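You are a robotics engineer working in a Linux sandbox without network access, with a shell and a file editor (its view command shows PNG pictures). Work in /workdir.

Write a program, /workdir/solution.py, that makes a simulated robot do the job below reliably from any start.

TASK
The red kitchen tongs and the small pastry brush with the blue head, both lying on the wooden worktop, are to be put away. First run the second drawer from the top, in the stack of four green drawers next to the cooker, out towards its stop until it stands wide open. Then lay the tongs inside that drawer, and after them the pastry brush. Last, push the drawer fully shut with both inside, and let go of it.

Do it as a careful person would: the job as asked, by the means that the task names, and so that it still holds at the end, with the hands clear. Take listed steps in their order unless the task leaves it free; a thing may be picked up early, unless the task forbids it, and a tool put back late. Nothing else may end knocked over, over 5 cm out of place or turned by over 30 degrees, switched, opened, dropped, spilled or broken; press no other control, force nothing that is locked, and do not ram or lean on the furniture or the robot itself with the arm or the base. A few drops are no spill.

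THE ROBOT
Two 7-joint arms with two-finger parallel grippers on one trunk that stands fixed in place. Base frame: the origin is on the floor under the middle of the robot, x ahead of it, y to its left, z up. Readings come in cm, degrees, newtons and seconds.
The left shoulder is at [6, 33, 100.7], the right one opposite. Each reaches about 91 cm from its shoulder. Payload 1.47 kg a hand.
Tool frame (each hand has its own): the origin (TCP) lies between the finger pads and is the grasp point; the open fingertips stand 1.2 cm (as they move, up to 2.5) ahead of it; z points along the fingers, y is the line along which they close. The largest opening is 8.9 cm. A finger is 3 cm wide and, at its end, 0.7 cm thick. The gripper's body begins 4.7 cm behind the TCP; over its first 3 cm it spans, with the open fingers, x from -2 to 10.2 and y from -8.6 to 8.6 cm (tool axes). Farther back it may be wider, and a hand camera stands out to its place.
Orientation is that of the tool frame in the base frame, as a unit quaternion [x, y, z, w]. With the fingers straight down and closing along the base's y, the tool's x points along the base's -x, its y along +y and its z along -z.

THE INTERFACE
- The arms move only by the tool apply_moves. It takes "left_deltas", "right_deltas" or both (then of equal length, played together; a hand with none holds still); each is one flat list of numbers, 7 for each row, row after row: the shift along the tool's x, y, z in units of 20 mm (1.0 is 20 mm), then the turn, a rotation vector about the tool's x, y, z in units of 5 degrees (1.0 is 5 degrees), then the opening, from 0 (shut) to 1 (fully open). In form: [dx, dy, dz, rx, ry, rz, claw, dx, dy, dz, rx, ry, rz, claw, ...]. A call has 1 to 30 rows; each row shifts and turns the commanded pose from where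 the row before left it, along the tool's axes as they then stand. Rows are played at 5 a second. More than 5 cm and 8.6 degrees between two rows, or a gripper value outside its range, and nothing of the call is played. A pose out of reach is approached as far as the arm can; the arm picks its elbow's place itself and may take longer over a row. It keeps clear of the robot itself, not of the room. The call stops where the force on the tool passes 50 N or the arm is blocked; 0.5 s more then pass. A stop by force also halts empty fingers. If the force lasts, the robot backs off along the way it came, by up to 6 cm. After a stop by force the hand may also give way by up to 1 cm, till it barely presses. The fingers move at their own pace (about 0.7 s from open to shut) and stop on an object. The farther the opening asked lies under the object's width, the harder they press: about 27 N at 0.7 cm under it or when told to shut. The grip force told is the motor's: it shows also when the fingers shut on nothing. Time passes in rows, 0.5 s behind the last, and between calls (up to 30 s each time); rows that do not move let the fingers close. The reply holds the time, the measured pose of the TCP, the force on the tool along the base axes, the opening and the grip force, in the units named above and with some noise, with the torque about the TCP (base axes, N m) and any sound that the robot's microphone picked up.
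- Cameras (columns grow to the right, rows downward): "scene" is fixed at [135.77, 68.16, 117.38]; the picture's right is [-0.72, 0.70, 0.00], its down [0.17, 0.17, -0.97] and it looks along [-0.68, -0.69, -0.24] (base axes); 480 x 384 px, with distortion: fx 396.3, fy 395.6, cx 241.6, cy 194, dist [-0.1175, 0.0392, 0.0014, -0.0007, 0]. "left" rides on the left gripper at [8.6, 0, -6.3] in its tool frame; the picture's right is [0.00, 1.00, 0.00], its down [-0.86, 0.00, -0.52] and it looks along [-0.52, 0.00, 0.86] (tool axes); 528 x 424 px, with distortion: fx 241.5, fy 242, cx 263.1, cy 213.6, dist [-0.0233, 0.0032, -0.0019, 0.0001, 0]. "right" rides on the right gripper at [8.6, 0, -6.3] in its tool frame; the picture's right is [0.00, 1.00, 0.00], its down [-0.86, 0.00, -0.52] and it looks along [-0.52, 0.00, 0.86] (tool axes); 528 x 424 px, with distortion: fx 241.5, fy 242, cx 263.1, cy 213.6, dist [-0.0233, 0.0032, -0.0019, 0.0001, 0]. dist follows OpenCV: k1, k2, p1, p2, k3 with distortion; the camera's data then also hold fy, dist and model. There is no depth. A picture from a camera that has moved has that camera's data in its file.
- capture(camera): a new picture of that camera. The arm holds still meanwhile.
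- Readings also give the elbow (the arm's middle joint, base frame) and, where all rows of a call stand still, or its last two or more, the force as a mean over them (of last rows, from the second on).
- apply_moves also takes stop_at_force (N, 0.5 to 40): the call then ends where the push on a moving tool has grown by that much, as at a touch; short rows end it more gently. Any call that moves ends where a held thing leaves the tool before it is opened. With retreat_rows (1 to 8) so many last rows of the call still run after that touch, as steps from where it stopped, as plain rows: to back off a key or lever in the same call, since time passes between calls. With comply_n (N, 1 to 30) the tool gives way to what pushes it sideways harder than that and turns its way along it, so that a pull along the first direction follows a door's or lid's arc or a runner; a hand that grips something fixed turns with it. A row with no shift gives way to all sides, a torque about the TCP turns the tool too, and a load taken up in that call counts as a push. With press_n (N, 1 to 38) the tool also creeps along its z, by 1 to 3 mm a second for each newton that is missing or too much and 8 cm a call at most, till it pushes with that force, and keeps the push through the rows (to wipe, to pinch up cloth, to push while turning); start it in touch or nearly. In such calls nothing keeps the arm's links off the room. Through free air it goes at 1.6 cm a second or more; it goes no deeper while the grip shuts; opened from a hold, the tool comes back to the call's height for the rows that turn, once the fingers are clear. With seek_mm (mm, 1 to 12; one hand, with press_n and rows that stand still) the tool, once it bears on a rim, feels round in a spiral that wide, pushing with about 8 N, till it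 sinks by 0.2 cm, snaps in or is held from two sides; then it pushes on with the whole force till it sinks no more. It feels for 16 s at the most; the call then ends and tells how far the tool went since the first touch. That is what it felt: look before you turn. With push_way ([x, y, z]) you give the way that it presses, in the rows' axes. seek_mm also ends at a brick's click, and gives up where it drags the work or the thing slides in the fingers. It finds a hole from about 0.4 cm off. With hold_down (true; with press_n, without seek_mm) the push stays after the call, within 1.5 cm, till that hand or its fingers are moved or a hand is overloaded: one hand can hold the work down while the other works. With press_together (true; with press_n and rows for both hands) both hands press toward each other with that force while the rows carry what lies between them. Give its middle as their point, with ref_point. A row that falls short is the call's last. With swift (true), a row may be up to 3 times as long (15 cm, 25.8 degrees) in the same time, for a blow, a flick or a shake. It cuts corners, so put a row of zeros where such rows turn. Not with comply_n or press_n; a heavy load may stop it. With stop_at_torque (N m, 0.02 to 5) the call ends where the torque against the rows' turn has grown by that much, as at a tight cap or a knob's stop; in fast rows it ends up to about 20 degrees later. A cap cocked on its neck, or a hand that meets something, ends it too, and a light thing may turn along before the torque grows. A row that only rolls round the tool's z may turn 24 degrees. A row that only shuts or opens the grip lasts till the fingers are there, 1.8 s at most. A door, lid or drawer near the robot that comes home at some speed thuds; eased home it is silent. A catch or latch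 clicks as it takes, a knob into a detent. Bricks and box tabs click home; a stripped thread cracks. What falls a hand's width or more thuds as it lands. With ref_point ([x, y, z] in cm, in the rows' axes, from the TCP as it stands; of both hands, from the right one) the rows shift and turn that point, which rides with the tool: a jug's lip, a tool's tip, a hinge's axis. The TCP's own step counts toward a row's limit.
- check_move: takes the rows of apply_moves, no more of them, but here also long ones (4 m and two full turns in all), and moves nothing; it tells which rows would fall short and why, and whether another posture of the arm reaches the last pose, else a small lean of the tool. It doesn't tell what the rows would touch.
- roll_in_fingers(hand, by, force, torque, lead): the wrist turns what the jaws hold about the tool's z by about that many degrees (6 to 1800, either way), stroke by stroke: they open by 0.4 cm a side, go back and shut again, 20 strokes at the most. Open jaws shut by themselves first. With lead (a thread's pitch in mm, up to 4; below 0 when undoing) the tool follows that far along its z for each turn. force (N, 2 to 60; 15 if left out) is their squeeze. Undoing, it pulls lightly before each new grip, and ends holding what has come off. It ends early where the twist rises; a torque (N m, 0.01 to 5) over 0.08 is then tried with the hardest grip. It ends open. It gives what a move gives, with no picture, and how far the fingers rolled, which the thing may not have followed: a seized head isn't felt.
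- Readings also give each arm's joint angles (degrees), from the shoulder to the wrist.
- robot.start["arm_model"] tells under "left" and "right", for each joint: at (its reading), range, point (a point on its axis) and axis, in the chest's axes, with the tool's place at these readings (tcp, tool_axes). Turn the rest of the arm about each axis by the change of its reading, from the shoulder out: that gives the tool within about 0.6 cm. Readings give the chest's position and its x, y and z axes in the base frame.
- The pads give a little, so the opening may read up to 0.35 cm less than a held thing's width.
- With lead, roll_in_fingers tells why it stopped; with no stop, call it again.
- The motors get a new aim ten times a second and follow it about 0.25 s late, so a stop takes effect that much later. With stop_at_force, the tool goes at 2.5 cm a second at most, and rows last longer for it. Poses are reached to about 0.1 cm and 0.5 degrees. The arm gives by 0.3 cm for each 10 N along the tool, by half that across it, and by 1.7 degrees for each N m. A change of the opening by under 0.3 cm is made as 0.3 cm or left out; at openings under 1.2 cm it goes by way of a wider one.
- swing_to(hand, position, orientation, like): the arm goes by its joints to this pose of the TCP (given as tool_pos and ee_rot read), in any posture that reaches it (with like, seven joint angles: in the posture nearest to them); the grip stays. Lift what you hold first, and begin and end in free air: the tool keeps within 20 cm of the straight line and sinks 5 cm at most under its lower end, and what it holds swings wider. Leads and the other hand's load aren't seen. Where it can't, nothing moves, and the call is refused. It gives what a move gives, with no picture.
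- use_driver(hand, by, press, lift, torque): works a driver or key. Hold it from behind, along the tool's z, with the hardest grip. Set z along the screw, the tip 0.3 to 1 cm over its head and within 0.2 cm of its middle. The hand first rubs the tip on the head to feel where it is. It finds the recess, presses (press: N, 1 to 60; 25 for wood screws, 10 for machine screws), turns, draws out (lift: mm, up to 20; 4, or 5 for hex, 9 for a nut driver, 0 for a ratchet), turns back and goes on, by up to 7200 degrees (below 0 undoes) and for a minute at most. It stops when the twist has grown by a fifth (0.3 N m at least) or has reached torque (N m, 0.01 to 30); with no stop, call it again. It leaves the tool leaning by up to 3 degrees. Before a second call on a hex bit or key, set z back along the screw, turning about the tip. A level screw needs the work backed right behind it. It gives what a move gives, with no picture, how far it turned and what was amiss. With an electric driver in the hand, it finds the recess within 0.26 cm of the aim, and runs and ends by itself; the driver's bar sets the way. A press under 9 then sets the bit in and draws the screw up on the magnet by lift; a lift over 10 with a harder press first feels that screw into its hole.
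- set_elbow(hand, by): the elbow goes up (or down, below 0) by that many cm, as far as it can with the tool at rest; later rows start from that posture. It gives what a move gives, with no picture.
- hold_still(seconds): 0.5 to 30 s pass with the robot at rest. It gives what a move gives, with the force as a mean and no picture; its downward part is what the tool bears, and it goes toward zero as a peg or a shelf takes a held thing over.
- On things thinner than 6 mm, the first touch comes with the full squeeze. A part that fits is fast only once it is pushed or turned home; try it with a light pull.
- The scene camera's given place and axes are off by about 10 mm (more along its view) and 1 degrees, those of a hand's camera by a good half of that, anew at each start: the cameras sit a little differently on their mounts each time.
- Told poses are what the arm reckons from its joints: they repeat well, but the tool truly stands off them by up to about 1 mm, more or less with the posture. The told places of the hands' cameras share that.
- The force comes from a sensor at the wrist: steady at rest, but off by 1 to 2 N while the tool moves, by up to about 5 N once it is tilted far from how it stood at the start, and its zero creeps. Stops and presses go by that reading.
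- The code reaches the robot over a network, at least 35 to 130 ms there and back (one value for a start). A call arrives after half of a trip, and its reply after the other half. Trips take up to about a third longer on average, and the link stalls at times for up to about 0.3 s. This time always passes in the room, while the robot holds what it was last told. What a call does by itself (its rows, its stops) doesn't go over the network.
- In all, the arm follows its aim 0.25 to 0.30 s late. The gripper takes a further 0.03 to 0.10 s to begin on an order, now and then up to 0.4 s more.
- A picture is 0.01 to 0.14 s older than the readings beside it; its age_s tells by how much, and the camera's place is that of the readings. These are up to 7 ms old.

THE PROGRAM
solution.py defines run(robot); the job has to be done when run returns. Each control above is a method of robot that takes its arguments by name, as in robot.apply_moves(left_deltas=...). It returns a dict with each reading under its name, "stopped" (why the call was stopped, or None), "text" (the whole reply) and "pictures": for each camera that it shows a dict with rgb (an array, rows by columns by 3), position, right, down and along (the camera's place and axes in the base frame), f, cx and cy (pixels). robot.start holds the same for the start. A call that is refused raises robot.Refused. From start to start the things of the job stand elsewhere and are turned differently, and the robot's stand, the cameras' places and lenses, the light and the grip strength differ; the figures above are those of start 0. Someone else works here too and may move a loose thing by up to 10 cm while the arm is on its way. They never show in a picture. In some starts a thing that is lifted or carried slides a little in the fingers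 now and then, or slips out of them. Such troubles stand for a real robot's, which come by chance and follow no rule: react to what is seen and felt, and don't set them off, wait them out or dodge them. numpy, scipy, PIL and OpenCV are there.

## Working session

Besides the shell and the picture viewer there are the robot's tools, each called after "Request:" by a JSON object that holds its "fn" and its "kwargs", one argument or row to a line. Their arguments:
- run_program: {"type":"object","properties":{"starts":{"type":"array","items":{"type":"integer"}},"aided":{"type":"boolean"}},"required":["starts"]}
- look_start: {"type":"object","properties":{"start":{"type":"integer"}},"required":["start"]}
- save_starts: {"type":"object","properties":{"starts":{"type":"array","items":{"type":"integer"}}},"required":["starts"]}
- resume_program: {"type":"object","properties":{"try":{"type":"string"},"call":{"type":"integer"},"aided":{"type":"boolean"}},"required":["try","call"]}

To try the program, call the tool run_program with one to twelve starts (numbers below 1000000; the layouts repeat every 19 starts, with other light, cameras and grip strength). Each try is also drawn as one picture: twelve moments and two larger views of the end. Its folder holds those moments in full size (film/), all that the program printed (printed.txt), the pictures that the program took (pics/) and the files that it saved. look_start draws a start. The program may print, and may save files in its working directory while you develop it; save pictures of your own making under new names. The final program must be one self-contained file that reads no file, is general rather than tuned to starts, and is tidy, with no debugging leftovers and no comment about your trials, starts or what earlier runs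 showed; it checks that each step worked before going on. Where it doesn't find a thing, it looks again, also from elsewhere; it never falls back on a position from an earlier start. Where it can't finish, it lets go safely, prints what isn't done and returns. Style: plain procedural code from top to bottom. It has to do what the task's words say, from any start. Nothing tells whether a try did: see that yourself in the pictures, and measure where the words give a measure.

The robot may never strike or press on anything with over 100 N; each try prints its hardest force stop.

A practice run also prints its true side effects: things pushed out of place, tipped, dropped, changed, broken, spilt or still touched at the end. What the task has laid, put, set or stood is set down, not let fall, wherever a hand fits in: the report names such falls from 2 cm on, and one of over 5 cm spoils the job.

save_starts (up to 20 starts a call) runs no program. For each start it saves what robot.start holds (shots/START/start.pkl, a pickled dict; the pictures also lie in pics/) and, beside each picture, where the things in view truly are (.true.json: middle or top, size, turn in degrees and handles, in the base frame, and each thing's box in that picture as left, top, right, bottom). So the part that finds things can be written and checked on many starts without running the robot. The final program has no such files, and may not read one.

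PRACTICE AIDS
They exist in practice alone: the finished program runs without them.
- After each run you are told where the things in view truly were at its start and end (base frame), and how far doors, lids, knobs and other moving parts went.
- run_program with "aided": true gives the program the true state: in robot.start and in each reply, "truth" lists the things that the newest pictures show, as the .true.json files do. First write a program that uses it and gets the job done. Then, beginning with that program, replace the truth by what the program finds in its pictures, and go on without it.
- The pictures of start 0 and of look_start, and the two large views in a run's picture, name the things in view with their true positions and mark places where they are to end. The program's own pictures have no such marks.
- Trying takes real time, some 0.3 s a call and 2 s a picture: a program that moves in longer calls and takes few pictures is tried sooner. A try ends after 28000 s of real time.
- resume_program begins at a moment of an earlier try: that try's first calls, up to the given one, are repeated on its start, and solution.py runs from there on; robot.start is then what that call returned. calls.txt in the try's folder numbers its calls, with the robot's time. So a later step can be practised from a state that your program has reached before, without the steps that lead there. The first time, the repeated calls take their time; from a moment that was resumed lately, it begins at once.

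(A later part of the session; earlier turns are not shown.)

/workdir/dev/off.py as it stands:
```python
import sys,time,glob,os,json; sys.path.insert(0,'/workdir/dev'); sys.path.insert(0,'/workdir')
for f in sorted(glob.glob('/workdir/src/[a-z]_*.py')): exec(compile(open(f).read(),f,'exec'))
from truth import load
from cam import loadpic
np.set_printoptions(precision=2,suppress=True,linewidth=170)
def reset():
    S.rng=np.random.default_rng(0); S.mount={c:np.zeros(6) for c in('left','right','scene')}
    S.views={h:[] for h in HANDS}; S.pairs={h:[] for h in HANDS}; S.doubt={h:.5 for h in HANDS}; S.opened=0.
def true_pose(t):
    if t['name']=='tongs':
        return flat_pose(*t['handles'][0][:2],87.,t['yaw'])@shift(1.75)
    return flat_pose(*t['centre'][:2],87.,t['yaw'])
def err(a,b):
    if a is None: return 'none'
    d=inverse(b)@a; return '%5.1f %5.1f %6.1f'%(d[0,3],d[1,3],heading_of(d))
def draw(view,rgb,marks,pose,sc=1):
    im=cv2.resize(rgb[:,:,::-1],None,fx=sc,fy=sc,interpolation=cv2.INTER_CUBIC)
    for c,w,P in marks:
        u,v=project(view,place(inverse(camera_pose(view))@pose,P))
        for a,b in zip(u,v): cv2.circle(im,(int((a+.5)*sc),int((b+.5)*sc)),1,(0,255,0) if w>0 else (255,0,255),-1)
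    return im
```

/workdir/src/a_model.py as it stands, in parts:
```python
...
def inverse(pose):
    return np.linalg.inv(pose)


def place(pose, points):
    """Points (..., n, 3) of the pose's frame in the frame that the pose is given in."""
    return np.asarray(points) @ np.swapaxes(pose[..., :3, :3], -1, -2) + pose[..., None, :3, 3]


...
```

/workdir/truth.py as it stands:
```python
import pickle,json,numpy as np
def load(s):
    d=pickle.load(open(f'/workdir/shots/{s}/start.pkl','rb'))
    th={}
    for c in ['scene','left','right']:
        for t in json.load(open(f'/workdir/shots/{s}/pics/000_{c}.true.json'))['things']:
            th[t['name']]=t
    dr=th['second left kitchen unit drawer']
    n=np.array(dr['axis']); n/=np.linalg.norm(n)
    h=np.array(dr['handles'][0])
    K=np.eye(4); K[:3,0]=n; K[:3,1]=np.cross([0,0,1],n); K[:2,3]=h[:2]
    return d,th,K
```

```bash
cd /workdir; for s in 0 15 2 11; do echo "#### $s"; grep -v " swing dq [0-9]\.\| play " runs/009_start$s/printed.txt | grep -v rival | cut -c1-170; done; grep -h -i "sound\|thud\|click" runs/009_*/printed.txt runs/009_*/calls.txt | head
```

```text
#### 0
== find the drawers 0.0
   kitchen start [72.9 -10.7 0.0] 134.6 err [0.1 -1.5 0.0] -0.4
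   kitchen rough [70.9 -10.9 0.0] 137.3 err [1.3 0.1 0.0] 2.3
   kitchen stack 1.34 doubt 0.44 [72.0 -11.7 0.0] 135.2 err [-0.0 -0.2 0.0] 0.2
   kitchen stack 1.24 doubt 0.20 [72.0 -11.8 0.0] 135.1 err [-0.1 -0.1 0.0] 0.1
   kitchen stack 1.31 doubt 0.13 [71.8 -11.6 0.0] 135.0 err [0.2 -0.0 0.0] -0.0
   guess tongs 0.25 [93.6 -10.7 87.0] 148.4 K[-14.7 -16.1 87.0] 13.5 err [-0.0 -0.4 0.0] -2.6 {'left': 0.48, 'right': 0.13}
   guess pastry brush 0.27 [71.9 -32.6 87.0] 107.9 K[-14.9 14.7 87.0] -27.0 err [1.0 0.9 0.0] -6.1 {'left': 0.48, 'right': 0.13}
== open the second drawer 16.9
   drawer seen at 45.5 score 0.78, felt 45.4
== lay the tongs in it 62.4
   find tongs 0.92 [93.6 -11.1 87.0] 151.1 K[-15.0 -15.8 87.0] 16.1 err [-0.2 -0.1 0.0] 0.1 {'left': 0.48, 'right': 0.08}
   job right cost 8.2 at 12,3 tilt 27 roll -4 skew 5 open 5.3 spare 0.59 -> [-19.0 29.1 87.0] -7.9
   near tongs 0.73 [93.6 -11.1 87.0] 151.0 K[-15.0 -15.8 87.0] 16.0 err [-0.2 -0.1 0.0] -0.0 {'left': 0.48, 'right': 0.08}
   near tongs 0.67 [93.3 -11.0 87.0] 150.8 K[-14.8 -15.7 87.0] 15.8 err [0.0 -0.0 0.0] -0.2 {'left': 0.48, 'right': 0.08}
   touch early by 0.11
   find tongs 0.92 [64.7 -45.6 87.0] 127.6 K[-19.0 29.1 87.0] -7.3 err [-0.2 -0.1 0.0] -0.4 {'left': 0.48, 'right': 0.08}
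   job right cost 0.5 at 0,0 tilt 5 roll 2 skew 1 open 7.3 spare 1.09 -> [18.6 4.1 59.2] 6.9
   near tongs 0.83 [64.4 -45.3 87.0] 127.6 K[-18.5 29.0 87.0] -7.4 err [0.3 -0.1 0.0] -0.4 {'left': 0.48, 'right': 0.08}
   near tongs 0.81 [64.4 -45.3 87.0] 127.5 K[-18.6 29.0 87.0] -7.5 err [0.2 -0.0 0.0] -0.5 {'left': 0.48, 'right': 0.08}
   touch early by 0.04
   find tongs 0.88 [56.3 -2.0 59.2] 142.2 K[17.8 4.1 59.2] 7.3 err [-0.5 -0.1 0.0] 0.2 {'left': 0.48, 'right': 0.08}
== lay the pastry brush in it 194.3
   find pastry brush 1.13 [73.0 -33.0 87.0] 114.6 K[-15.9 14.2 87.0] -20.3 err [0.1 0.0 0.0] 0.6 {'left': 0.48, 'right': 0.08}
   job right cost 1.3 at 0,0 tilt 10 roll 1 skew 2 open 5.2 spare 0.44 -> [21.2 -6.2 59.2] -4.9
   near pastry brush 1.17 [73.2 -33.2 87.0] 114.3 K[-16.2 14.2 87.0] -20.7 err [-0.1 -0.1 0.0] 0.3 {'left': 0.48, 'right': 0.08}
   near pastry brush 1.04 [73.2 -33.1 87.0] 114.1 K[-16.1 14.2 87.0] -20.8 err [-0.0 -0.1 0.0] 0.1 {'left': 0.48, 'right': 0.08}
   touch early by 0.08
   find pastry brush 1.04 [61.1 8.1 59.2] 128.1 K[21.5 -6.4 59.2] -6.9 err [0.2 -0.2 0.0] 0.1 {'left': 0.48, 'right': 0.08}
== push the drawer shut 260.9
   drawer seen at 0.0 score 0.71, felt -0.2
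The tongs and the pastry brush are in the drawer, and the drawer is shut.
#### 15
== find the drawers 0.0
   kitchen start [55.7 -28.7 0.0] 136.0 err [-0.5 -1.6 0.0] 1.0
   kitchen rough [55.7 -28.8 0.0] 137.2 err [-0.5 -1.6 0.0] 2.2
   kitchen stack 1.34 doubt 0.45 [54.9 -29.6 0.0] 135.0 err [-0.6 -0.5 0.0] 0.0
   kitchen stack 1.24 doubt 0.22 [54.6 -29.3 0.0] 135.5 err [-0.2 -0.4 0.0] 0.5
   kitchen stack 1.38 doubt 0.17 [54.6 -29.3 0.0] 135.2 err [-0.2 -0.4 0.0] 0.2
   kitchen stack 1.23 doubt 0.12 [54.6 -29.3 0.0] 135.2 err [-0.1 -0.4 0.0] 0.2
   guess tongs 0.31 [82.3 -48.6 87.0] -21.8 K[-33.2 -5.9 87.0] -157.0 err [0.2 -0.4 0.0] -1.8 {'left': 0.12, 'right': 0.5}
   guess pastry brush 0.23 [108.0 16.7 87.0] 41.1 K[-5.5 -70.3 87.0] -94.1 err [-92.4 23.8 0.0] 136.1 {'left': 0.12, 'right': 0.5}
== open the second drawer 25.5
   drawer seen at 39.0 score 0.57, felt 38.6
== lay the tongs in it 68.5
   find tongs 0.80 [82.3 -47.3 87.0] -20.2 K[-32.3 -6.8 87.0] -155.4 err [-0.3 0.9 0.0] -0.2 {'left': 0.09, 'right': 0.5}
   job right cost 4.1 at 0,0 tilt 24 roll 6 skew 2 open 7.5 spare 0.93 -> [18.2 3.0 59.2] 160.7
   near tongs 0.93 [82.0 -47.7 87.0] -20.4 K[-32.4 -6.3 87.0] -155.5 err [-0.4 0.4 0.0] -0.4 {'left': 0.09, 'right': 0.48}
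   near tongs 0.12 [80.3 -48.2 87.0] -20.0 K[-31.6 -4.8 87.0] -155.2 err [4.3 6.2 0.0] -31.0 {'left': 0.09, 'right': 0.48}
   find tongs 0.93 [77.2 -55.1 87.0] 10.9 K[-34.2 2.4 87.0] -124.3 err [-0.1 0.0 0.0] -0.1 {'left': 0.09, 'right': 0.19}
   job right cost 3.9 at 0,0 tilt 17 roll 2 skew 0 open 7.4 spare 1.08 -> [18.4 -3.5 59.2] 142.3
   near tongs 0.86 [76.9 -55.2 87.0] 10.4 K[-34.0 2.6 87.0] -124.7 err [-0.4 0.1 0.0] -0.6 {'left': 0.09, 'right': 0.1}
   near tongs 0.78 [76.9 -55.2 87.0] 10.6 K[-34.0 2.6 87.0] -124.6 err [-0.5 0.1 0.0] -0.4 {'left': 0.09, 'right': 0.09}
   touch early by 0.02
   lost it
   find tongs 0.90 [43.1 -13.2 59.2] -80.8 K[19.6 -3.4 59.2] 144.1 err [-0.6 -0.0 0.0] 0.2 {'left': 0.09, 'right': 0.09}
== lay the pastry brush in it 164.9
   find pastry brush 0.57 [124.2 26.1 87.0] -149.8 K[-10.4 -88.4 87.0] 75.1 err [-103.2 39.2 0.0] -54.8 {'left': 0.09, 'right': 0.09}
   find pastry brush 0.49 [110.7 19.5 87.0] 45.8 K[-5.4 -74.2 87.0] -89.4 err [-95.5 26.3 0.0] 140.8 {'left': 0.09, 'right': 0.09}
   find pastry brush 0.00 none  {'left': 0.09, 'right': 0.09}
   find pastry brush 0.68 [76.2 -72.9 87.0] -94.0 K[-46.0 15.7 87.0] 130.9 err [-0.4 -0.1 0.0] 1.0 {'left': 0.09, 'right': 0.07}
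   find pastry brush 1.10 [76.3 -73.2 87.0] -94.2 K[-46.3 15.8 87.0] 130.6 err [-0.1 0.1 0.0] 0.8 {'left': 0.09, 'right': 0.07}
   job right cost 5.8 at 0,0 tilt 48 roll -4 skew 15 open 6.2 spare 0.39 -> [-25.5 22.4 87.0] 140.5
   near pastry brush 1.16 [76.3 -73.2 87.0] -94.2 K[-46.3 15.8 87.0] 130.6 err [-0.1 0.1 0.0] 0.8 {'left': 0.09, 'right': 0.07}
   near pastry brush 0.96 [76.3 -73.1 87.0] -94.4 K[-46.3 15.7 87.0] 130.4 err [-0.2 0.1 0.0] 0.6 {'left': 0.09, 'right': 0.07}
   touch early by 0.01
   lost it
   find pastry brush 1.10 [71.6 -70.7 87.0] -92.7 K[-41.3 17.3 87.0] 132.1 err [-0.2 0.0 0.0] -0.7 {'left': 0.09, 'right': 0.07}
   job right cost 3.0 at 0,0 tilt 30 roll -2 skew 1 open 5.3 spare 0.38 -> [-29.1 23.9 87.0] 138.8
   near pastry brush 1.07 [71.7 -70.7 87.0] -92.7 K[-41.3 17.3 87.0] 132.1 err [-0.2 0.0 0.0] -0.7 {'left': 0.09, 'right': 0.07}
   near pastry brush 1.14 [71.7 -70.8 87.0] -92.4 K[-41.4 17.3 87.0] 132.4 err [-0.1 0.1 0.0] -0.4 {'left': 0.09, 'right': 0.07}
   touch early by 0.04
   lost it
   find pastry brush 1.08 [71.7 -70.6 87.0] -91.8 K[-41.2 17.2 87.0] 133.0 err [-0.1 0.0 0.0] 0.2 {'left': 0.09, 'right': 0.07}
   job right cost 2.6 at -2,0 tilt 25 roll -2 skew 5 open 5.5 spare 0.42 -> [-27.5 18.1 87.0] 123.3
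   near pastry brush 1.12 [71.6 -70.5 87.0] -92.2 K[-41.1 17.2 87.0] 132.6 err [-0.2 0.0 0.0] -0.2 {'left': 0.09, 'right': 0.07}
   near pastry brush 1.14 [71.6 -70.5 87.0] -92.4 K[-41.2 17.2 87.0] 132.4 err [-0.2 0.0 0.0] -0.4 {'left': 0.09, 'right': 0.07}
   touch early by 0.02
   find pastry brush 1.11 [61.1 -61.6 87.0] -105.1 K[-27.4 18.3 87.0] 119.7 err [0.1 -0.0 0.0] 0.9 {'left': 0.09, 'right': 0.07}
   job right cost 5.5 at 0,0 tilt 8 roll -1 skew 0 open 5.1 spare 0.44 -> [20.3 7.1 59.2] -29.0
   near pastry brush 1.07 [61.2 -61.3 87.0] -105.3 K[-27.2 18.0 87.0] 119.5 err [-0.3 -0.0 0.0] 0.7 {'left': 0.09, 'right': 0.07}
   near pastry brush 1.03 [61.1 -61.6 87.0] -105.3 K[-27.4 18.3 87.0] 119.5 err [0.0 -0.0 0.0] 0.7 {'left': 0.09, 'right': 0.07}
   touch early by 0.00
   find pastry brush 1.00 [35.0 -19.5 59.2] 106.6 K[20.8 6.8 59.2] -28.6 err [0.0 0.1 0.0] 0.6 {'left': 0.09, 'right': 0.07}
== push the drawer shut 374.7
   drawer seen at 0.3 score 0.49, felt 0.2
The tongs and the pastry brush are in the drawer, and the drawer is shut.
#### 2
== find the drawers 0.0
   kitchen start [65.1 12.5 0.0] -137.0 err [-0.7 -0.3 0.0] -2.0
   kitchen rough [66.4 10.3 0.0] -138.9 err [-0.0 2.2 0.0] -3.9
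   kitchen stack 1.28 doubt 0.49 [64.9 11.7 0.0] -135.1 err [-0.0 0.1 0.0] -0.1
   kitchen stack 1.34 doubt 0.35 [65.1 11.9 0.0] -134.9 err [-0.3 0.1 0.0] 0.1
   kitchen stack 1.37 doubt 0.15 [64.9 11.8 0.0] -135.0 err [-0.1 0.1 0.0] 0.0
   kitchen stack 1.36 doubt 0.13 [64.9 11.8 0.0] -134.9 err [-0.1 0.1 0.0] 0.1
   guess tongs 0.33 [82.8 42.2 87.0] 115.3 K[-34.1 -8.8 87.0] -109.8 err [2.9 -1.4 0.0] -3.7 {'left': 0.13, 'right': 0.5}
   guess pastry brush 0.38 [86.4 3.0 87.0] -165.2 K[-9.0 21.4 87.0] -30.3 err [-0.0 0.1 0.0] -0.2 {'left': 0.13, 'right': 0.5}
== open the second drawer 27.2
   drawer seen at 45.0 score 0.69, felt 45.5
== lay the tongs in it 77.4
   find tongs 0.91 [83.1 38.8 87.0] 119.2 K[-31.9 -6.1 87.0] -105.9 err [-0.3 -0.0 0.0] 0.2 {'left': 0.13, 'right': 0.47}
   job left cost 2.6 at 0,0 tilt 24 roll 15 skew 0 open 7.4 spare 0.62 -> [20.7 4.3 59.2] 169.0
   near tongs 0.72 [83.2 38.6 87.0] 119.2 K[-31.8 -6.0 87.0] -105.9 err [-0.5 0.0 0.0] 0.2 {'left': 0.12, 'right': 0.47}
   near tongs 0.08 [84.1 40.4 87.0] 121.4 K[-33.8 -6.6 87.0] -103.7 err [-2.1 4.1 0.0] -4.6 {'left': 0.12, 'right': 0.47}
   find tongs 0.89 [86.4 44.6 87.0] 126.1 K[-38.4 -8.0 87.0] -99.0 err [0.0 -0.1 0.0] 0.1 {'left': 0.12, 'right': 0.47}
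   job left cost 4.5 at 2,0 tilt 30 roll -18 skew 1 open 7.9 spare 0.58 -> [18.9 -4.7 59.2] -8.3
   near tongs 0.98 [86.5 44.5 87.0] 126.1 K[-38.4 -7.9 87.0] -99.0 err [-0.1 -0.2 0.0] 0.1 {'left': 0.12, 'right': 0.47}
   near tongs 0.95 [86.6 44.3 87.0] 125.9 K[-38.3 -7.6 87.0] -99.2 err [-0.4 -0.2 0.0] -0.1 {'left': 0.12, 'right': 0.47}
   touch early by -0.40
   find tongs 0.84 [47.8 2.1 59.2] -146.9 K[19.0 -5.3 59.2] -12.0 err [-0.1 0.1 0.0] 0.1 {'left': 0.12, 'right': 0.47}
== lay the pastry brush in it 186.2
   find pastry brush 1.09 [87.0 3.2 87.0] -165.4 K[-9.5 21.8 87.0] -30.5 err [-0.6 0.1 0.0] -0.4 {'left': 0.12, 'right': 0.42}
   job left cost 5.3 at 2,0 tilt 45 roll 1 skew 7 open 6.4 spare 0.51 -> [19.0 5.9 59.2] 3.8
   near pastry brush 1.13 [86.5 3.2 87.0] -165.5 K[-9.1 21.4 87.0] -30.6 err [-0.1 -0.1 0.0] -0.5 {'left': 0.12, 'right': 0.42}
   near pastry brush 1.16 [86.5 3.2 87.0] -165.7 K[-9.1 21.3 87.0] -30.8 err [-0.1 -0.1 0.0] -0.7 {'left': 0.12, 'right': 0.42}
   touch early by 0.02
   find pastry brush 0.99 [55.5 -5.6 59.2] -126.0 K[19.0 5.6 59.2] 8.9 err [-0.2 0.1 0.0] 0.0 {'left': 0.12, 'right': 0.42}
== push the drawer shut 274.1
   drawer seen at 0.2 score 0.71, felt -0.2
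The tongs and the pastry brush are in the drawer, and the drawer is shut.
#### 11
== find the drawers 0.0
   kitchen start [62.5 10.6 0.0] -135.6 err [2.5 -0.7 0.0] -0.6
   kitchen rough [62.0 12.8 0.0] -135.6 err [1.3 -2.7 0.0] -0.6
   kitchen stack 1.50 doubt 0.47 [64.9 11.7 0.0] -134.6 err [-0.0 0.1 0.0] 0.4
   kitchen stack 1.37 doubt 0.36 [64.6 11.7 0.0] -134.7 err [0.2 -0.1 0.0] 0.3
   kitchen stack 1.42 doubt 0.26 [64.7 11.6 0.0] -134.8 err [0.2 0.1 0.0] 0.2
   kitchen stack 1.34 doubt 0.23 [64.8 11.7 0.0] -135.0 err [0.1 0.0 0.0] -0.0
   kitchen stack 1.27 doubt 0.18 [64.8 11.8 0.0] -135.3 err [-0.0 0.0 0.0] -0.3
   guess tongs 0.21 [77.2 33.9 87.0] 111.5 K[-24.4 -7.0 87.0] -113.2 err [0.0 0.7 0.0] -3.5 {'left': 0.18, 'right': 0.49}
   guess pastry brush 0.25 [78.8 9.5 87.0] -136.9 K[-8.3 11.4 87.0] -1.6 err [5.3 11.4 0.0] 96.1 {'left': 0.18, 'right': 0.49}
== open the second drawer 28.7
   drawer seen at 45.5 score 0.53, felt 45.4
== lay the tongs in it 80.7
   find tongs 0.97 [78.1 34.2 87.0] 114.7 K[-25.2 -6.6 87.0] -110.0 err [-0.1 -0.2 0.0] -0.3 {'left': 0.18, 'right': 0.45}
   job left cost 2.0 at 0,0 tilt 21 roll 5 skew 2 open 7.5 spare 0.99 -> [20.0 -3.3 59.2] -171.1
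   near tongs 0.69 [78.4 33.6 87.0] 114.5 K[-25.0 -5.9 87.0] -110.2 err [-0.7 -0.3 0.0] -0.5 {'left': 0.09, 'right': 0.45}
   near tongs 0.50 [78.4 33.4 87.0] 115.5 K[-24.8 -5.8 87.0] -109.3 err [-0.9 -0.2 0.0] 0.5 {'left': 0.09, 'right': 0.45}
   touch early by 0.02
   find tongs 0.90 [48.9 0.5 59.2] 50.3 K[19.3 -3.2 59.2] -174.5 err [-0.2 0.1 0.0] 0.3 {'left': 0.09, 'right': 0.45}
== lay the pastry brush in it 162.7
   find pastry brush 1.14 [91.0 11.9 87.0] 127.3 K[-18.7 18.3 87.0] -97.4 err [-0.2 0.2 0.0] 0.3 {'left': 0.09, 'right': 0.45}
   job left cost 6.9 at 2,0 tilt 48 roll -1 skew 10 open 6.6 spare 0.52 -> [-6.2 -8.3 87.0] -76.4
   near pastry brush 1.20 [91.0 12.0 87.0] 126.6 K[-18.7 18.3 87.0] -98.2 err [-0.1 0.2 0.0] -0.4 {'left': 0.09, 'right': 0.45}
   near pastry brush 1.20 [91.1 11.9 87.0] 126.6 K[-18.7 18.4 87.0] -98.1 err [-0.2 0.2 0.0] -0.4 {'left': 0.09, 'right': 0.45}
   touch early by -0.00
   find pastry brush 1.12 [63.2 21.7 87.0] 141.2 K[-5.8 -8.1 87.0] -83.6 err [-0.2 0.0 0.0] 0.2 {'left': 0.09, 'right': 0.45}
   job left cost 1.6 at 0,0 tilt 1 roll 1 skew 1 open 5.1 spare 0.42 -> [23.3 6.9 59.2] -10.3
   near pastry brush 1.12 [63.3 21.5 87.0] 140.7 K[-5.7 -7.9 87.0] -84.1 err [-0.4 0.1 0.0] -0.3 {'left': 0.09, 'right': 0.45}
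   near pastry brush 1.11 [63.6 21.2 87.0] 140.8 K[-5.7 -7.6 87.0] -83.9 err [-0.7 0.1 0.0] -0.2 {'left': 0.09, 'right': 0.45}
   touch early by 0.02
   find pastry brush 1.03 [52.8 -10.0 59.2] -144.2 K[23.9 7.0 59.2] -9.0 err [-0.1 0.1 0.0] -0.2 {'left': 0.09, 'right': 0.45}
== push the drawer shut 273.8
   drawer seen at 0.1 score 0.52, felt 0.0
The tongs and the pastry brush are in the drawer, and the drawer is shut.
```

```bash
cd /workdir && sed -n '/== open/,/== lay the tongs/p' runs/009_start15/printed.txt | cut -c1-170
```

```text
== open the second drawer 25.5
        30.3/57/7 l swing dq 5.9 K[13.8  0.8 66.8] q[ 46  55  11 104  12  -9  14] F[-0.1  0.1  0.1] w 8.89 room 10.4 
        32.3/60/7 l swing dq 3.0 K[ 6.4 -7.8 65.5] q[41 66 12 83 38 -2  7] F[-0.1  0.1  0. ] w 8.89 room 12.1 
        34.5/63/7 l swing dq 0.4 K[ 3.3 -5.5 66.1] q[32 74 18 66 66 24  8] F[-0.3  0.1  0.2] w 8.89 room 10.8 
        35.7/65/7 l play K[ 3.3 -5.5 66.1] q[32 74 18 66 66 24  8] F[-0.3  0.   0.3] w 3.08 room 10.8 
        38.9/70/7 l play K[ 0.7 -2.8 63. ] q[39 86 15 48 61 27 17] F[0.2 0.2 0.1] w 3.08 room 8.3 
        39.9/72/7 l play K[ 0.6 -2.8 63.1] q[39 86 14 47 60 27 17] F[-3.8  0.   0.1] w 1.19 room 8.3 
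        41.7/76/7 l play K[ 3.5 -2.8 63.1] q[35 78 18 62 65 22  8] F[-2.5  0.9  1.4] w 1.19 room 9.8 
        45.5/85/7 l play K[11.5 -2.9 63.2] q[26 67 27 85 75 15 -7] F[-3.2  0.5  2.2] w 1.23 room 12.3 
        49.4/93/7 l play K[19.5 -2.9 63.2] q[ 18  61  32 102  90  11 -23] F[-3.   0.   2.8] w 1.23 room 14.0 
        53.2/102/7 l play K[27.6 -2.9 63.2] q[ 13  55  34 115 104  11 -38] F[-3.5 -2.   2.9] w 1.23 room 14.9 
        57.0/110/7 l play K[35.5 -2.9 63.3] q[ 11  48  32 128 115  15 -47] F[-2.7 -0.4  0.7] w 1.23 room 12.4 
        60.0/117/7 l play K[39.2 -3.  63.3] q[  9  46  32 134 118  17 -52] F[-3.3 -1.3  1.3] w 1.19 room 11.3 stopped in row 4 (left hand): GUARD
        63.5/125/7 l play K[39.3 -3.  63.4] q[ 10  45  31 134 119  18 -53] F[-2.7 -1.   1.7] w 1.19 room 11.2 stopped in row 14 (left hand): GUARD
        64.3/127/7 l play K[39.3 -3.  63.4] q[ 10  45  31 134 119  18 -53] F[-2.8 -1.8  1.9] w 1.19 room 11.2 
        65.9/131/7 l play K[39.2 -3.  63.4] q[ 10  45  31 134 119  18 -53] F[-0.1  0.1  0.2] w 3.11 room 11.2 
        68.5/136/7 l play K[41.1 -5.7 67.2] q[  2  36  35 142 110  19 -43] F[-0.1  0.1  0.1] w 3.11 room 13.6 
   drawer seen at 39.0 score 0.57, felt 38.6
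== lay the tongs in it 68.5
```

```bash
cd /workdir && grep -B7 -A3 "lost it" runs/009_start15/printed.txt | cut -c1-330; grep -n "stopped" runs/009_start15/calls.txt | head -3; head -5 runs/009_start15/calls.txt | cut -c1-200
```

```text
       112.9/215/10 r play K[-33.7   3.1  89.3] q[-20  48   1  64   7  53 -33] F[-0.3 -0.6  0.3] w 7.38 room 16.2 stopped in row 17 (right hand): GUARD
   touch early by 0.02
       113.9/216/10 r play K[-33.7   3.1  90.3] q[-20  47   1  63   7  54 -33] F[-0.6  0.1 -0.4] w 7.38 room 16.3 
       116.1/220/10 r play K[-33.7   3.1  90.4] q[-20  47   2  63   7  54 -34] F[-0.8 -0.4 -0.3] w 1.29 room 16.3 
       118.1/225/10 r play K[-33.7   3.1  93.8] q[-20  46   1  60   7  59 -33] F[-0.1 -0.4 -1.9] w 1.29 room 15.9 
       140.0/267/10 r play K[18.9 -3.8 93.5] q[ 25   0   9 122 -16  68 124] F[-0.2  0.2 -0.9] w 1.23 room 20.6 
       150.0/289/10 r play K[18.6 -3.8 69.7] q[ 28  29   4 128 -30  35 140] F[0.3 0.3 0.3] w 0.0 room 16.4 stopped in row 11 (right hand): the held thing left the tool; the commanded pose is now the measured one
   lost it
       151.4/291/10 r play K[18.7 -3.8 69.7] q[ 28  29   4 128 -30  35 140] F[-0.1  0.4  0.1] w 7.38 room 16.4 
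       156.4/300/10 r play K[20.1 -5.2 80.4] q[ 28  15   8 126 -22  50 133] F[0.1 0.4 0.4] w 7.38 room 20.9 
       158.9/305/11 r swing dq 1.8 K[22.3 -3.5 78.8] q[ 30  14   1 131   6  45  48] F[-0.2 -0.2  0.2] w 7.38 room 20.4 
--
       214.2/393/13 r play K[-45.   15.   91.1] q[-27  57  12  54 -63  54  90] F[0.6 0.4 1. ] w 6.26 room 12.7 
       217.4/397/13 r play K[-45.   15.   89.7] q[-27  58  12  54 -64  53  92] F[0.8 0.2 1.7] w 6.26 room 11.6 stopped in row 12 (right hand): GUARD
   touch early by 0.01
       218.2/398/13 r play K[-45.   15.   90.1] q[-27  58  12  54 -63  53  91] F[0.6 0.5 0.9] w 6.26 room 12.0 
       219.4/400/13 r play K[-45.   15.   90.1] q[-27  58  12  54 -63  53  91] F[0.6 0.4 1.4] w 1.93 room 12.0 
       221.4/404/13 r play K[-44.9  15.   93.6] q[-27  56  12  53 -61  55  88] F[0.5 0.4 0.2] w 1.89 room 14.5 
       224.6/411/13 r play K[-38.5  17.1  93.6] q[-28  39  11  80 -64  51 100] F[0.5 0.1 1.2] w 0.0 room 16.2 stopped in row 5 (right hand): the held thing left the tool; the commanded pose is now the measured one
   lost it
       225.8/413/13 r play K[-38.6  17.1  93.6] q[-28  39  11  80 -64  51 100] F[0.8 0.2 0.9] w 6.19 room 16.3 
       230.8/421/13 r play K[-34.2  14.2 102.3] q[-25  29  13  82 -59  59  95] F[0.6 0.3 1. ] w 6.19 room 17.1 
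       232.7/425/13 r swing dq 1.7 K[-35.9  17.  101.3] q[-33  31  12  76 -26  54  43] F[ 0.1 -0.1  0.6] w 6.19 room 13.5 
--
   rival pastry brush 1.14 [71.7 -70.8 87.0] -92.4 K[-41.3 17.3 87.0] 132.4 err [-0.1 0.1 0.0] -0.4 {'left': 0.09, 'right': 0.07}
       246.4/451/15 r play K[-40.6  16.6  91.2] q[-14  56 -16  51 -15  63  76] F[0.7 0.1 1.3] w 5.28 room 15.1 
       249.7/457/15 r play K[-40.6  16.7  89.8] q[-14  57 -17  52 -15  61  77] F[0.6 0.6 2.1] w 5.28 room 14.9 stopped in row 12 (right hand): GUARD
   touch early by 0.04
       250.5/459/15 r play K[-40.6  16.7  90.2] q[-14  56 -17  52 -15  61  77] F[ 0.3 -0.1  1. ] w 5.28 room 15.0 
       251.7/461/15 r play K[-40.6  16.7  90.2] q[-14  56 -17  52 -15  61  76] F[ 0.1 -0.4  0.8] w 1.75 room 15.1 
       253.4/464/15 r play K[-40.6  16.7  93.3] q[-15  55 -16  49 -15  65  75] F[0.4 0.7 1.2] w 0.0 room 14.9 stopped in row 2 (right hand): the held thing left the tool; the commanded pose is now the measured one
   lost it
       254.6/466/15 r play K[-40.6  16.8  93.3] q[-15  55 -16  48 -15  65  75] F[0.4 0.6 0.9] w 5.32 room 14.9 
       259.7/476/15 r play K[-38.   14.4 103.4] q[-14  56 -17  30 -13  82  71] F[0.2 0.1 0.7] w 5.32 room 10.6 
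       261.2/479/15 r swing dq 0.7 K[-37.4  12.2 105.6] q[  0  45 -28  56 -23  65  74] F[0.1 0.4 1. ] w 5.32 room 13.5 
1 2.6 s swing_to
2 4.1 s swing_to
3 5.5 s swing_to
4 5.5 s capture
5 5.6 s capture
```

View /workdir/runs/009_start15/film.png

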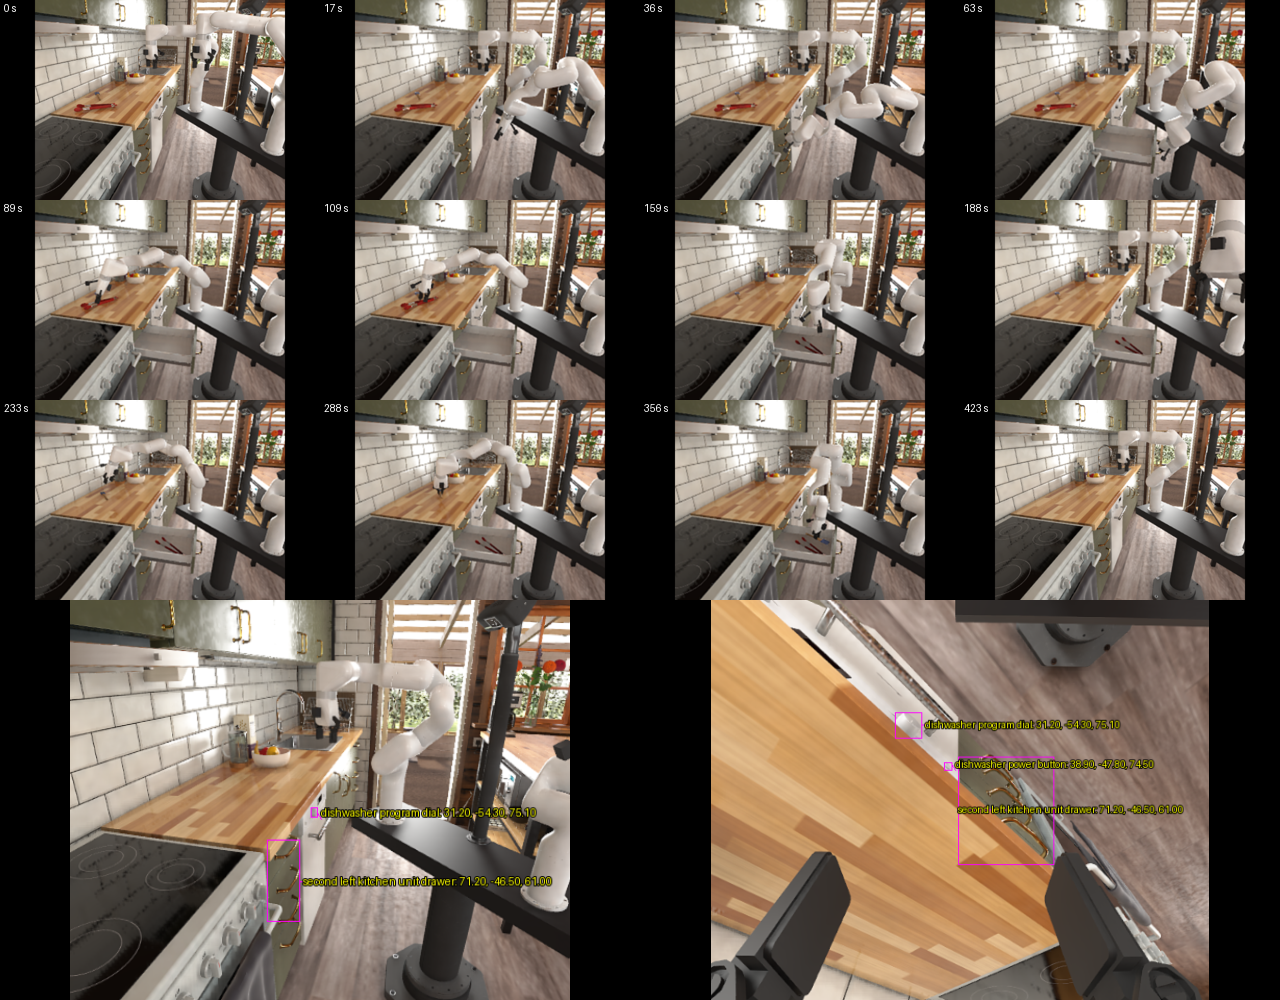

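```bash
cd /workdir && cat > dev/t11.py <<'E'
exec(open('/workdir/dev/off.py').read())
from cam import *
for s in range(19):
    d,th,K=load(s)
    c=place(K,[[45.5-4,19.2,69],[45.5-4,-19.2,69],[45.5,8,62],[45.5,-8,62]])
    print(s,inverse(K)[:2,3].round(1),c[:,:2].round(1).tolist())
d,th,K=load(15); print(place(K,[[38.78-4,19.2,69]]))
E
python dev/t11.py; for s in 0 2 11; do echo "## $s"; grep -A8 "touch early\|job " runs/009_start$s/printed.txt | grep "job\|w [0-2]\." | sed 's/.*K\[/K[/; s/q\[.*\] F/F/' | cut -c1-110; done; ls runs/009_start15/pics | tr '\n' ' '
```

```text
0 [59.2 42.5] [[29.0, 4.0], [56.1, 31.1], [34.1, 14.7], [45.4, 26.0]]
1 [54.2 42.5] [[25.5, 7.5], [52.6, 34.6], [30.6, 18.2], [41.9, 29.5]]
2 [ 54.2 -37.5] [[49.0, -31.1], [21.9, -4.0], [38.3, -26.0], [27.0, -14.7]]
3 [54.2 42.5] [[25.5, 7.5], [52.6, 34.6], [30.6, 18.2], [41.9, 29.5]]
4 [54.2 42.5] [[23.3, -12.7], [61.7, -12.7], [34.5, -8.7], [50.5, -8.7]]
5 [54.2 42.5] [[25.5, 7.5], [52.6, 34.6], [30.6, 18.2], [41.9, 29.5]]
6 [54.2 37.5] [[21.9, 4.0], [49.0, 31.1], [27.0, 14.7], [38.3, 26.0]]
7 [ 54.2 -47.4] [[56.1, -38.1], [29.0, -11.0], [45.4, -33.0], [34.1, -21.7]]
8 [54.2 42.5] [[25.5, 7.5], [52.6, 34.6], [30.6, 18.2], [41.9, 29.5]]
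9 [54.2 42.5] [[25.5, 7.5], [52.6, 34.6], [30.6, 18.2], [41.9, 29.5]]
10 [59.2 42.5] [[29.0, 4.0], [56.1, 31.1], [34.1, 14.7], [45.4, 26.0]]
11 [ 54.2 -37.5] [[49.0, -31.1], [21.9, -4.0], [38.3, -26.0], [27.0, -14.7]]
12 [54.2 42.5] [[25.5, 7.5], [52.6, 34.6], [30.6, 18.2], [41.9, 29.5]]
13 [ 54.2 -37.5] [[49.0, -31.1], [21.9, -4.0], [38.3, -26.0], [27.0, -14.7]]
14 [54.2 32.5] [[18.4, 0.5], [45.5, 27.6], [23.5, 11.2], [34.8, 22.5]]
15 [59.2 17.5] [[11.3, -13.7], [38.4, 13.4], [16.4, -3.0], [27.7, 8.3]]
16 [54.2 42.5] [[25.5, 7.5], [52.6, 34.6], [30.6, 18.2], [41.9, 29.5]]
17 [59.2 42.5] [[29.0, 4.0], [56.1, 31.1], [34.1, 14.7], [45.4, 26.0]]
18 [59.2 42.5] [[29.0, 4.0], [56.1, 31.1], [34.1, 14.7], [45.4, 26.0]]
[[ 16.03 -18.48  69.  ]]
## 0
   job right cost 8.2 at 12,3 tilt 27 roll -4 skew 5 open 5.3 spare 0.59 -> [-19.0 29.1 87.0] -7.9
K[-3.4 -8.9 90.5] F[ 0.1 -0.5  0.1] w 0.52 room 14.9 
K[-3.4 -8.8 93.9] F[ 0.  -0.1 -1.7] w 0.48 room 15.0 
K[-5.6 30.8 93.8] F[ 0.4  0.1 -1.4] w 0.48 room 20.7 
K[-5.6 30.7 93.3] F[ 0.2  0.5 -1.2] w 0.48 room 20.3 
K[-5.5 30.7 91.7] F[ 0.3  0.1 -1.2] w 0.48 room 18.8 
K[-5.6 30.7 90.5] F[-0.8  0.3  0.3] w 0.48 room 17.7 stopped in row 13 (right hand): GUARD
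   job right cost 0.5 at 0,0 tilt 5 roll 2 skew 1 open 7.3 spare 1.09 -> [18.6 4.1 59.2] 6.9
K[-18.5  28.9  90.2] F[2.7 0.6 2.6] w 1.23 room 17.2 
K[-18.5  29.   93.5] F[-0.1 -0.1 -1.4] w 1.23 room 19.2 
K[18.8  3.9 93.5] F[ 0.1  0.3 -1.5] w 1.23 room 19.6 
K[18.6  4.  65.1] F[ 0.1  0.1 -1.2] w 1.23 room 13.5 
K[18.6  4.  63.7] F[ 0.2  0.1 -1. ] w 1.23 room 13.3 
K[18.6  4.  62.4] F[0. 0. 0.] w 1.23 room 13.3 stopped in row 13 (right hand): GUARD
   job right cost 1.3 at 0,0 tilt 10 roll 1 skew 2 open 5.2 spare 0.44 -> [21.2 -6.2 59.2] -4.9
K[-15.9  14.   90. ] F[-0.   0.4 -0.4] w 2.08 room 17.7 
K[-15.8  13.9  93.4] F[-0.1 -0.1 -0.2] w 2.08 room 17.9 
K[21.6 -6.2 72.2] F[-0.   0.1 -0.6] w 2.08 room 13.0 
K[21.6 -6.3 65.2] F[-0.1 -0.5 -0.4] w 2.08 room 11.2 
K[21.6 -6.3 63.8] F[ 0.1  0.  -0.7] w 2.08 room 10.8 
K[21.6 -6.2 62.2] F[-0.1  0.1  0.7] w 2.08 room 10.3 stopped in row 14 (right hand): GUARD
## 2
   job left cost 2.6 at 0,0 tilt 24 roll 15 skew 0 open 7.4 spare 0.62 -> [20.7 4.3 59.2] 169.0
   job left cost 4.5 at 2,0 tilt 30 roll -18 skew 1 open 7.9 spare 0.58 -> [18.9 -4.7 59.2] -8.3
K[-38.2 -10.4  90.9] F[ 1.8 -0.   2.7] w 1.2 room 12.5 
K[-38.2 -10.4  94.6] F[-0.4  0.7 -1.5] w 1.2 room 11.5 
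K[21.7 -4.4 94.6] F[-0.3 -0.4 -1.4] w 1.2 room 16.2 
K[21.8 -4.5 66.3] F[-0.3 -0.6 -1.7] w 1.2 room 15.0 
K[21.8 -4.5 64.8] F[-0.4 -0.1 -1.4] w 1.2 room 13.7 
K[21.7 -4.4 63.1] F[-0.2 -0.6  0. ] w 1.2 room 12.0 stopped in row 16 (left hand): GUARD
   job left cost 5.3 at 2,0 tilt 45 roll 1 skew 7 open 6.4 spare 0.51 -> [19.0 5.9 59.2] 3.8
K[-6.3 19.5 90.1] F[-0.1  0.9 -0.6] w 2.43 room 11.2 
K[-6.3 19.4 93.6] F[-0.1  0.6 -1.1] w 2.43 room 14.4 
K[22.4  5.9 72.5] F[-0.1 -0.4 -0.6] w 2.43 room 13.7 
K[22.4  5.9 65.4] F[-0.1 -0.2 -1.1] w 2.43 room 9.7 
K[22.5  5.9 64. ] F[-0.1 -0.1 -0.6] w 2.43 room 8.3 
K[22.4  5.9 62.3] F[-0.1 -0.4  0. ] w 2.43 room 6.5 stopped in row 15 (left hand): GUARD
## 11
   job left cost 2.0 at 0,0 tilt 21 roll 5 skew 2 open 7.5 spare 0.99 -> [20.0 -3.3 59.2] -171.1
K[-25.   -6.5  90.4] F[ 0.5  0.2 -0.3] w 1.27 room 12.5 
K[-25.   -6.5  94. ] F[ 0.3  0.3 -1.5] w 1.27 room 9.7 
K[19.4 -3.5 75. ] F[-0.1  0.1 -1.2] w 1.27 room 12.2 
K[19.4 -3.5 65.6] F[-0.3 -0.1 -1.5] w 1.27 room 8.9 
K[19.4 -3.5 64.1] F[-0.3 -0.  -1.3] w 1.27 room 8.9 
K[19.4 -3.5 62.6] F[ 0.3 -0.4 -0.1] w 1.27 room 8.9 stopped in row 13 (left hand): GUARD
   job left cost 6.9 at 2,0 tilt 48 roll -1 skew 10 open 6.6 spare 0.52 -> [-6.2 -8.3 87.0] -76.4
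K[-18.8  14.9  90.1] F[ 0.5 -0.2  0.8] w 2.45 room 9.8 
K[-18.9  14.9  93.6] F[ 1.3  0.4 -0.2] w 2.45 room 13.1 
K[ -5.3 -11.6  93. ] F[1.1 0.1 0.2] w 2.45 room 16.9 
K[ -5.4 -11.6  91.5] F[ 0.9  0.2 -0.1] w 2.45 room 15.9 
K[ -5.4 -11.6  90. ] F[ 0.8 -0.1  0.7] w 2.45 room 14.7 stopped in row 13 (left hand): GUARD
   job left cost 1.6 at 0,0 tilt 1 roll 1 skew 1 open 5.1 spare 0.42 -> [23.3 6.9 59.2] -10.3
K[-5.8 -7.6 89.8] F[-0.4 -0.2  0.1] w 2.01 room 18.6 
K[-5.8 -7.6 93.3] F[ 0.1  0.1 -0.3] w 2.01 room 16.1 
K[13.9  1.9 93.3] F[-0.3  0.1 -0.2] w 2.01 room 19.5 
K[23.3  6.9 64.9] F[-0.6  0.1 -0.2] w 2.01 room 13.4 
K[23.3  6.9 63.5] F[-0.2 -0.4  0.1] w 2.01 room 12.9 
K[23.3  7.  62. ] F[-0.2 -0.8  1.1] w 2.01 room 12.5 stopped in row 14 (left hand): GUARD
000_left.json 000_left.png 000_right.json 000_right.png 000_scene.json 000_scene.png 005_scene.json 005_scene.png 006_left.json 006_left.png 007_right.json 007_right.png 011_left.json 011_left.png 013_left.json 013_left.png 018_left.json 018_left.png 024_left.json 024_left.png 048_left.json 048_left.png 058_right.json 058_right.png 061_right.json 061_right.png 064_right.json 064_right.png 069_right.json 069_right.png 073_right.json 073_right.png 075_right.json 075_right.png 094_right.json 094_right.png 104_left.json 104_left.png 106_left.json 106_left.png 108_left.json 108_left.png 113_right.json 113_right.png 118_right.json 118_right.png 123_right.json 123_right.png 125_right.json 125_right.png 139_right.json 139_right.png 142_right.json 142_right.png 144_right.json 144_right.png 157_right.json 157_right.png 160_right.json 160_right.png 162_right.json 162_right.png 177_right.json 177_right.png 182_right.json 182_right.png 184_right.json 184_right.png 202_right.json 202_right.png 219_right.json 219_right.png 
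```

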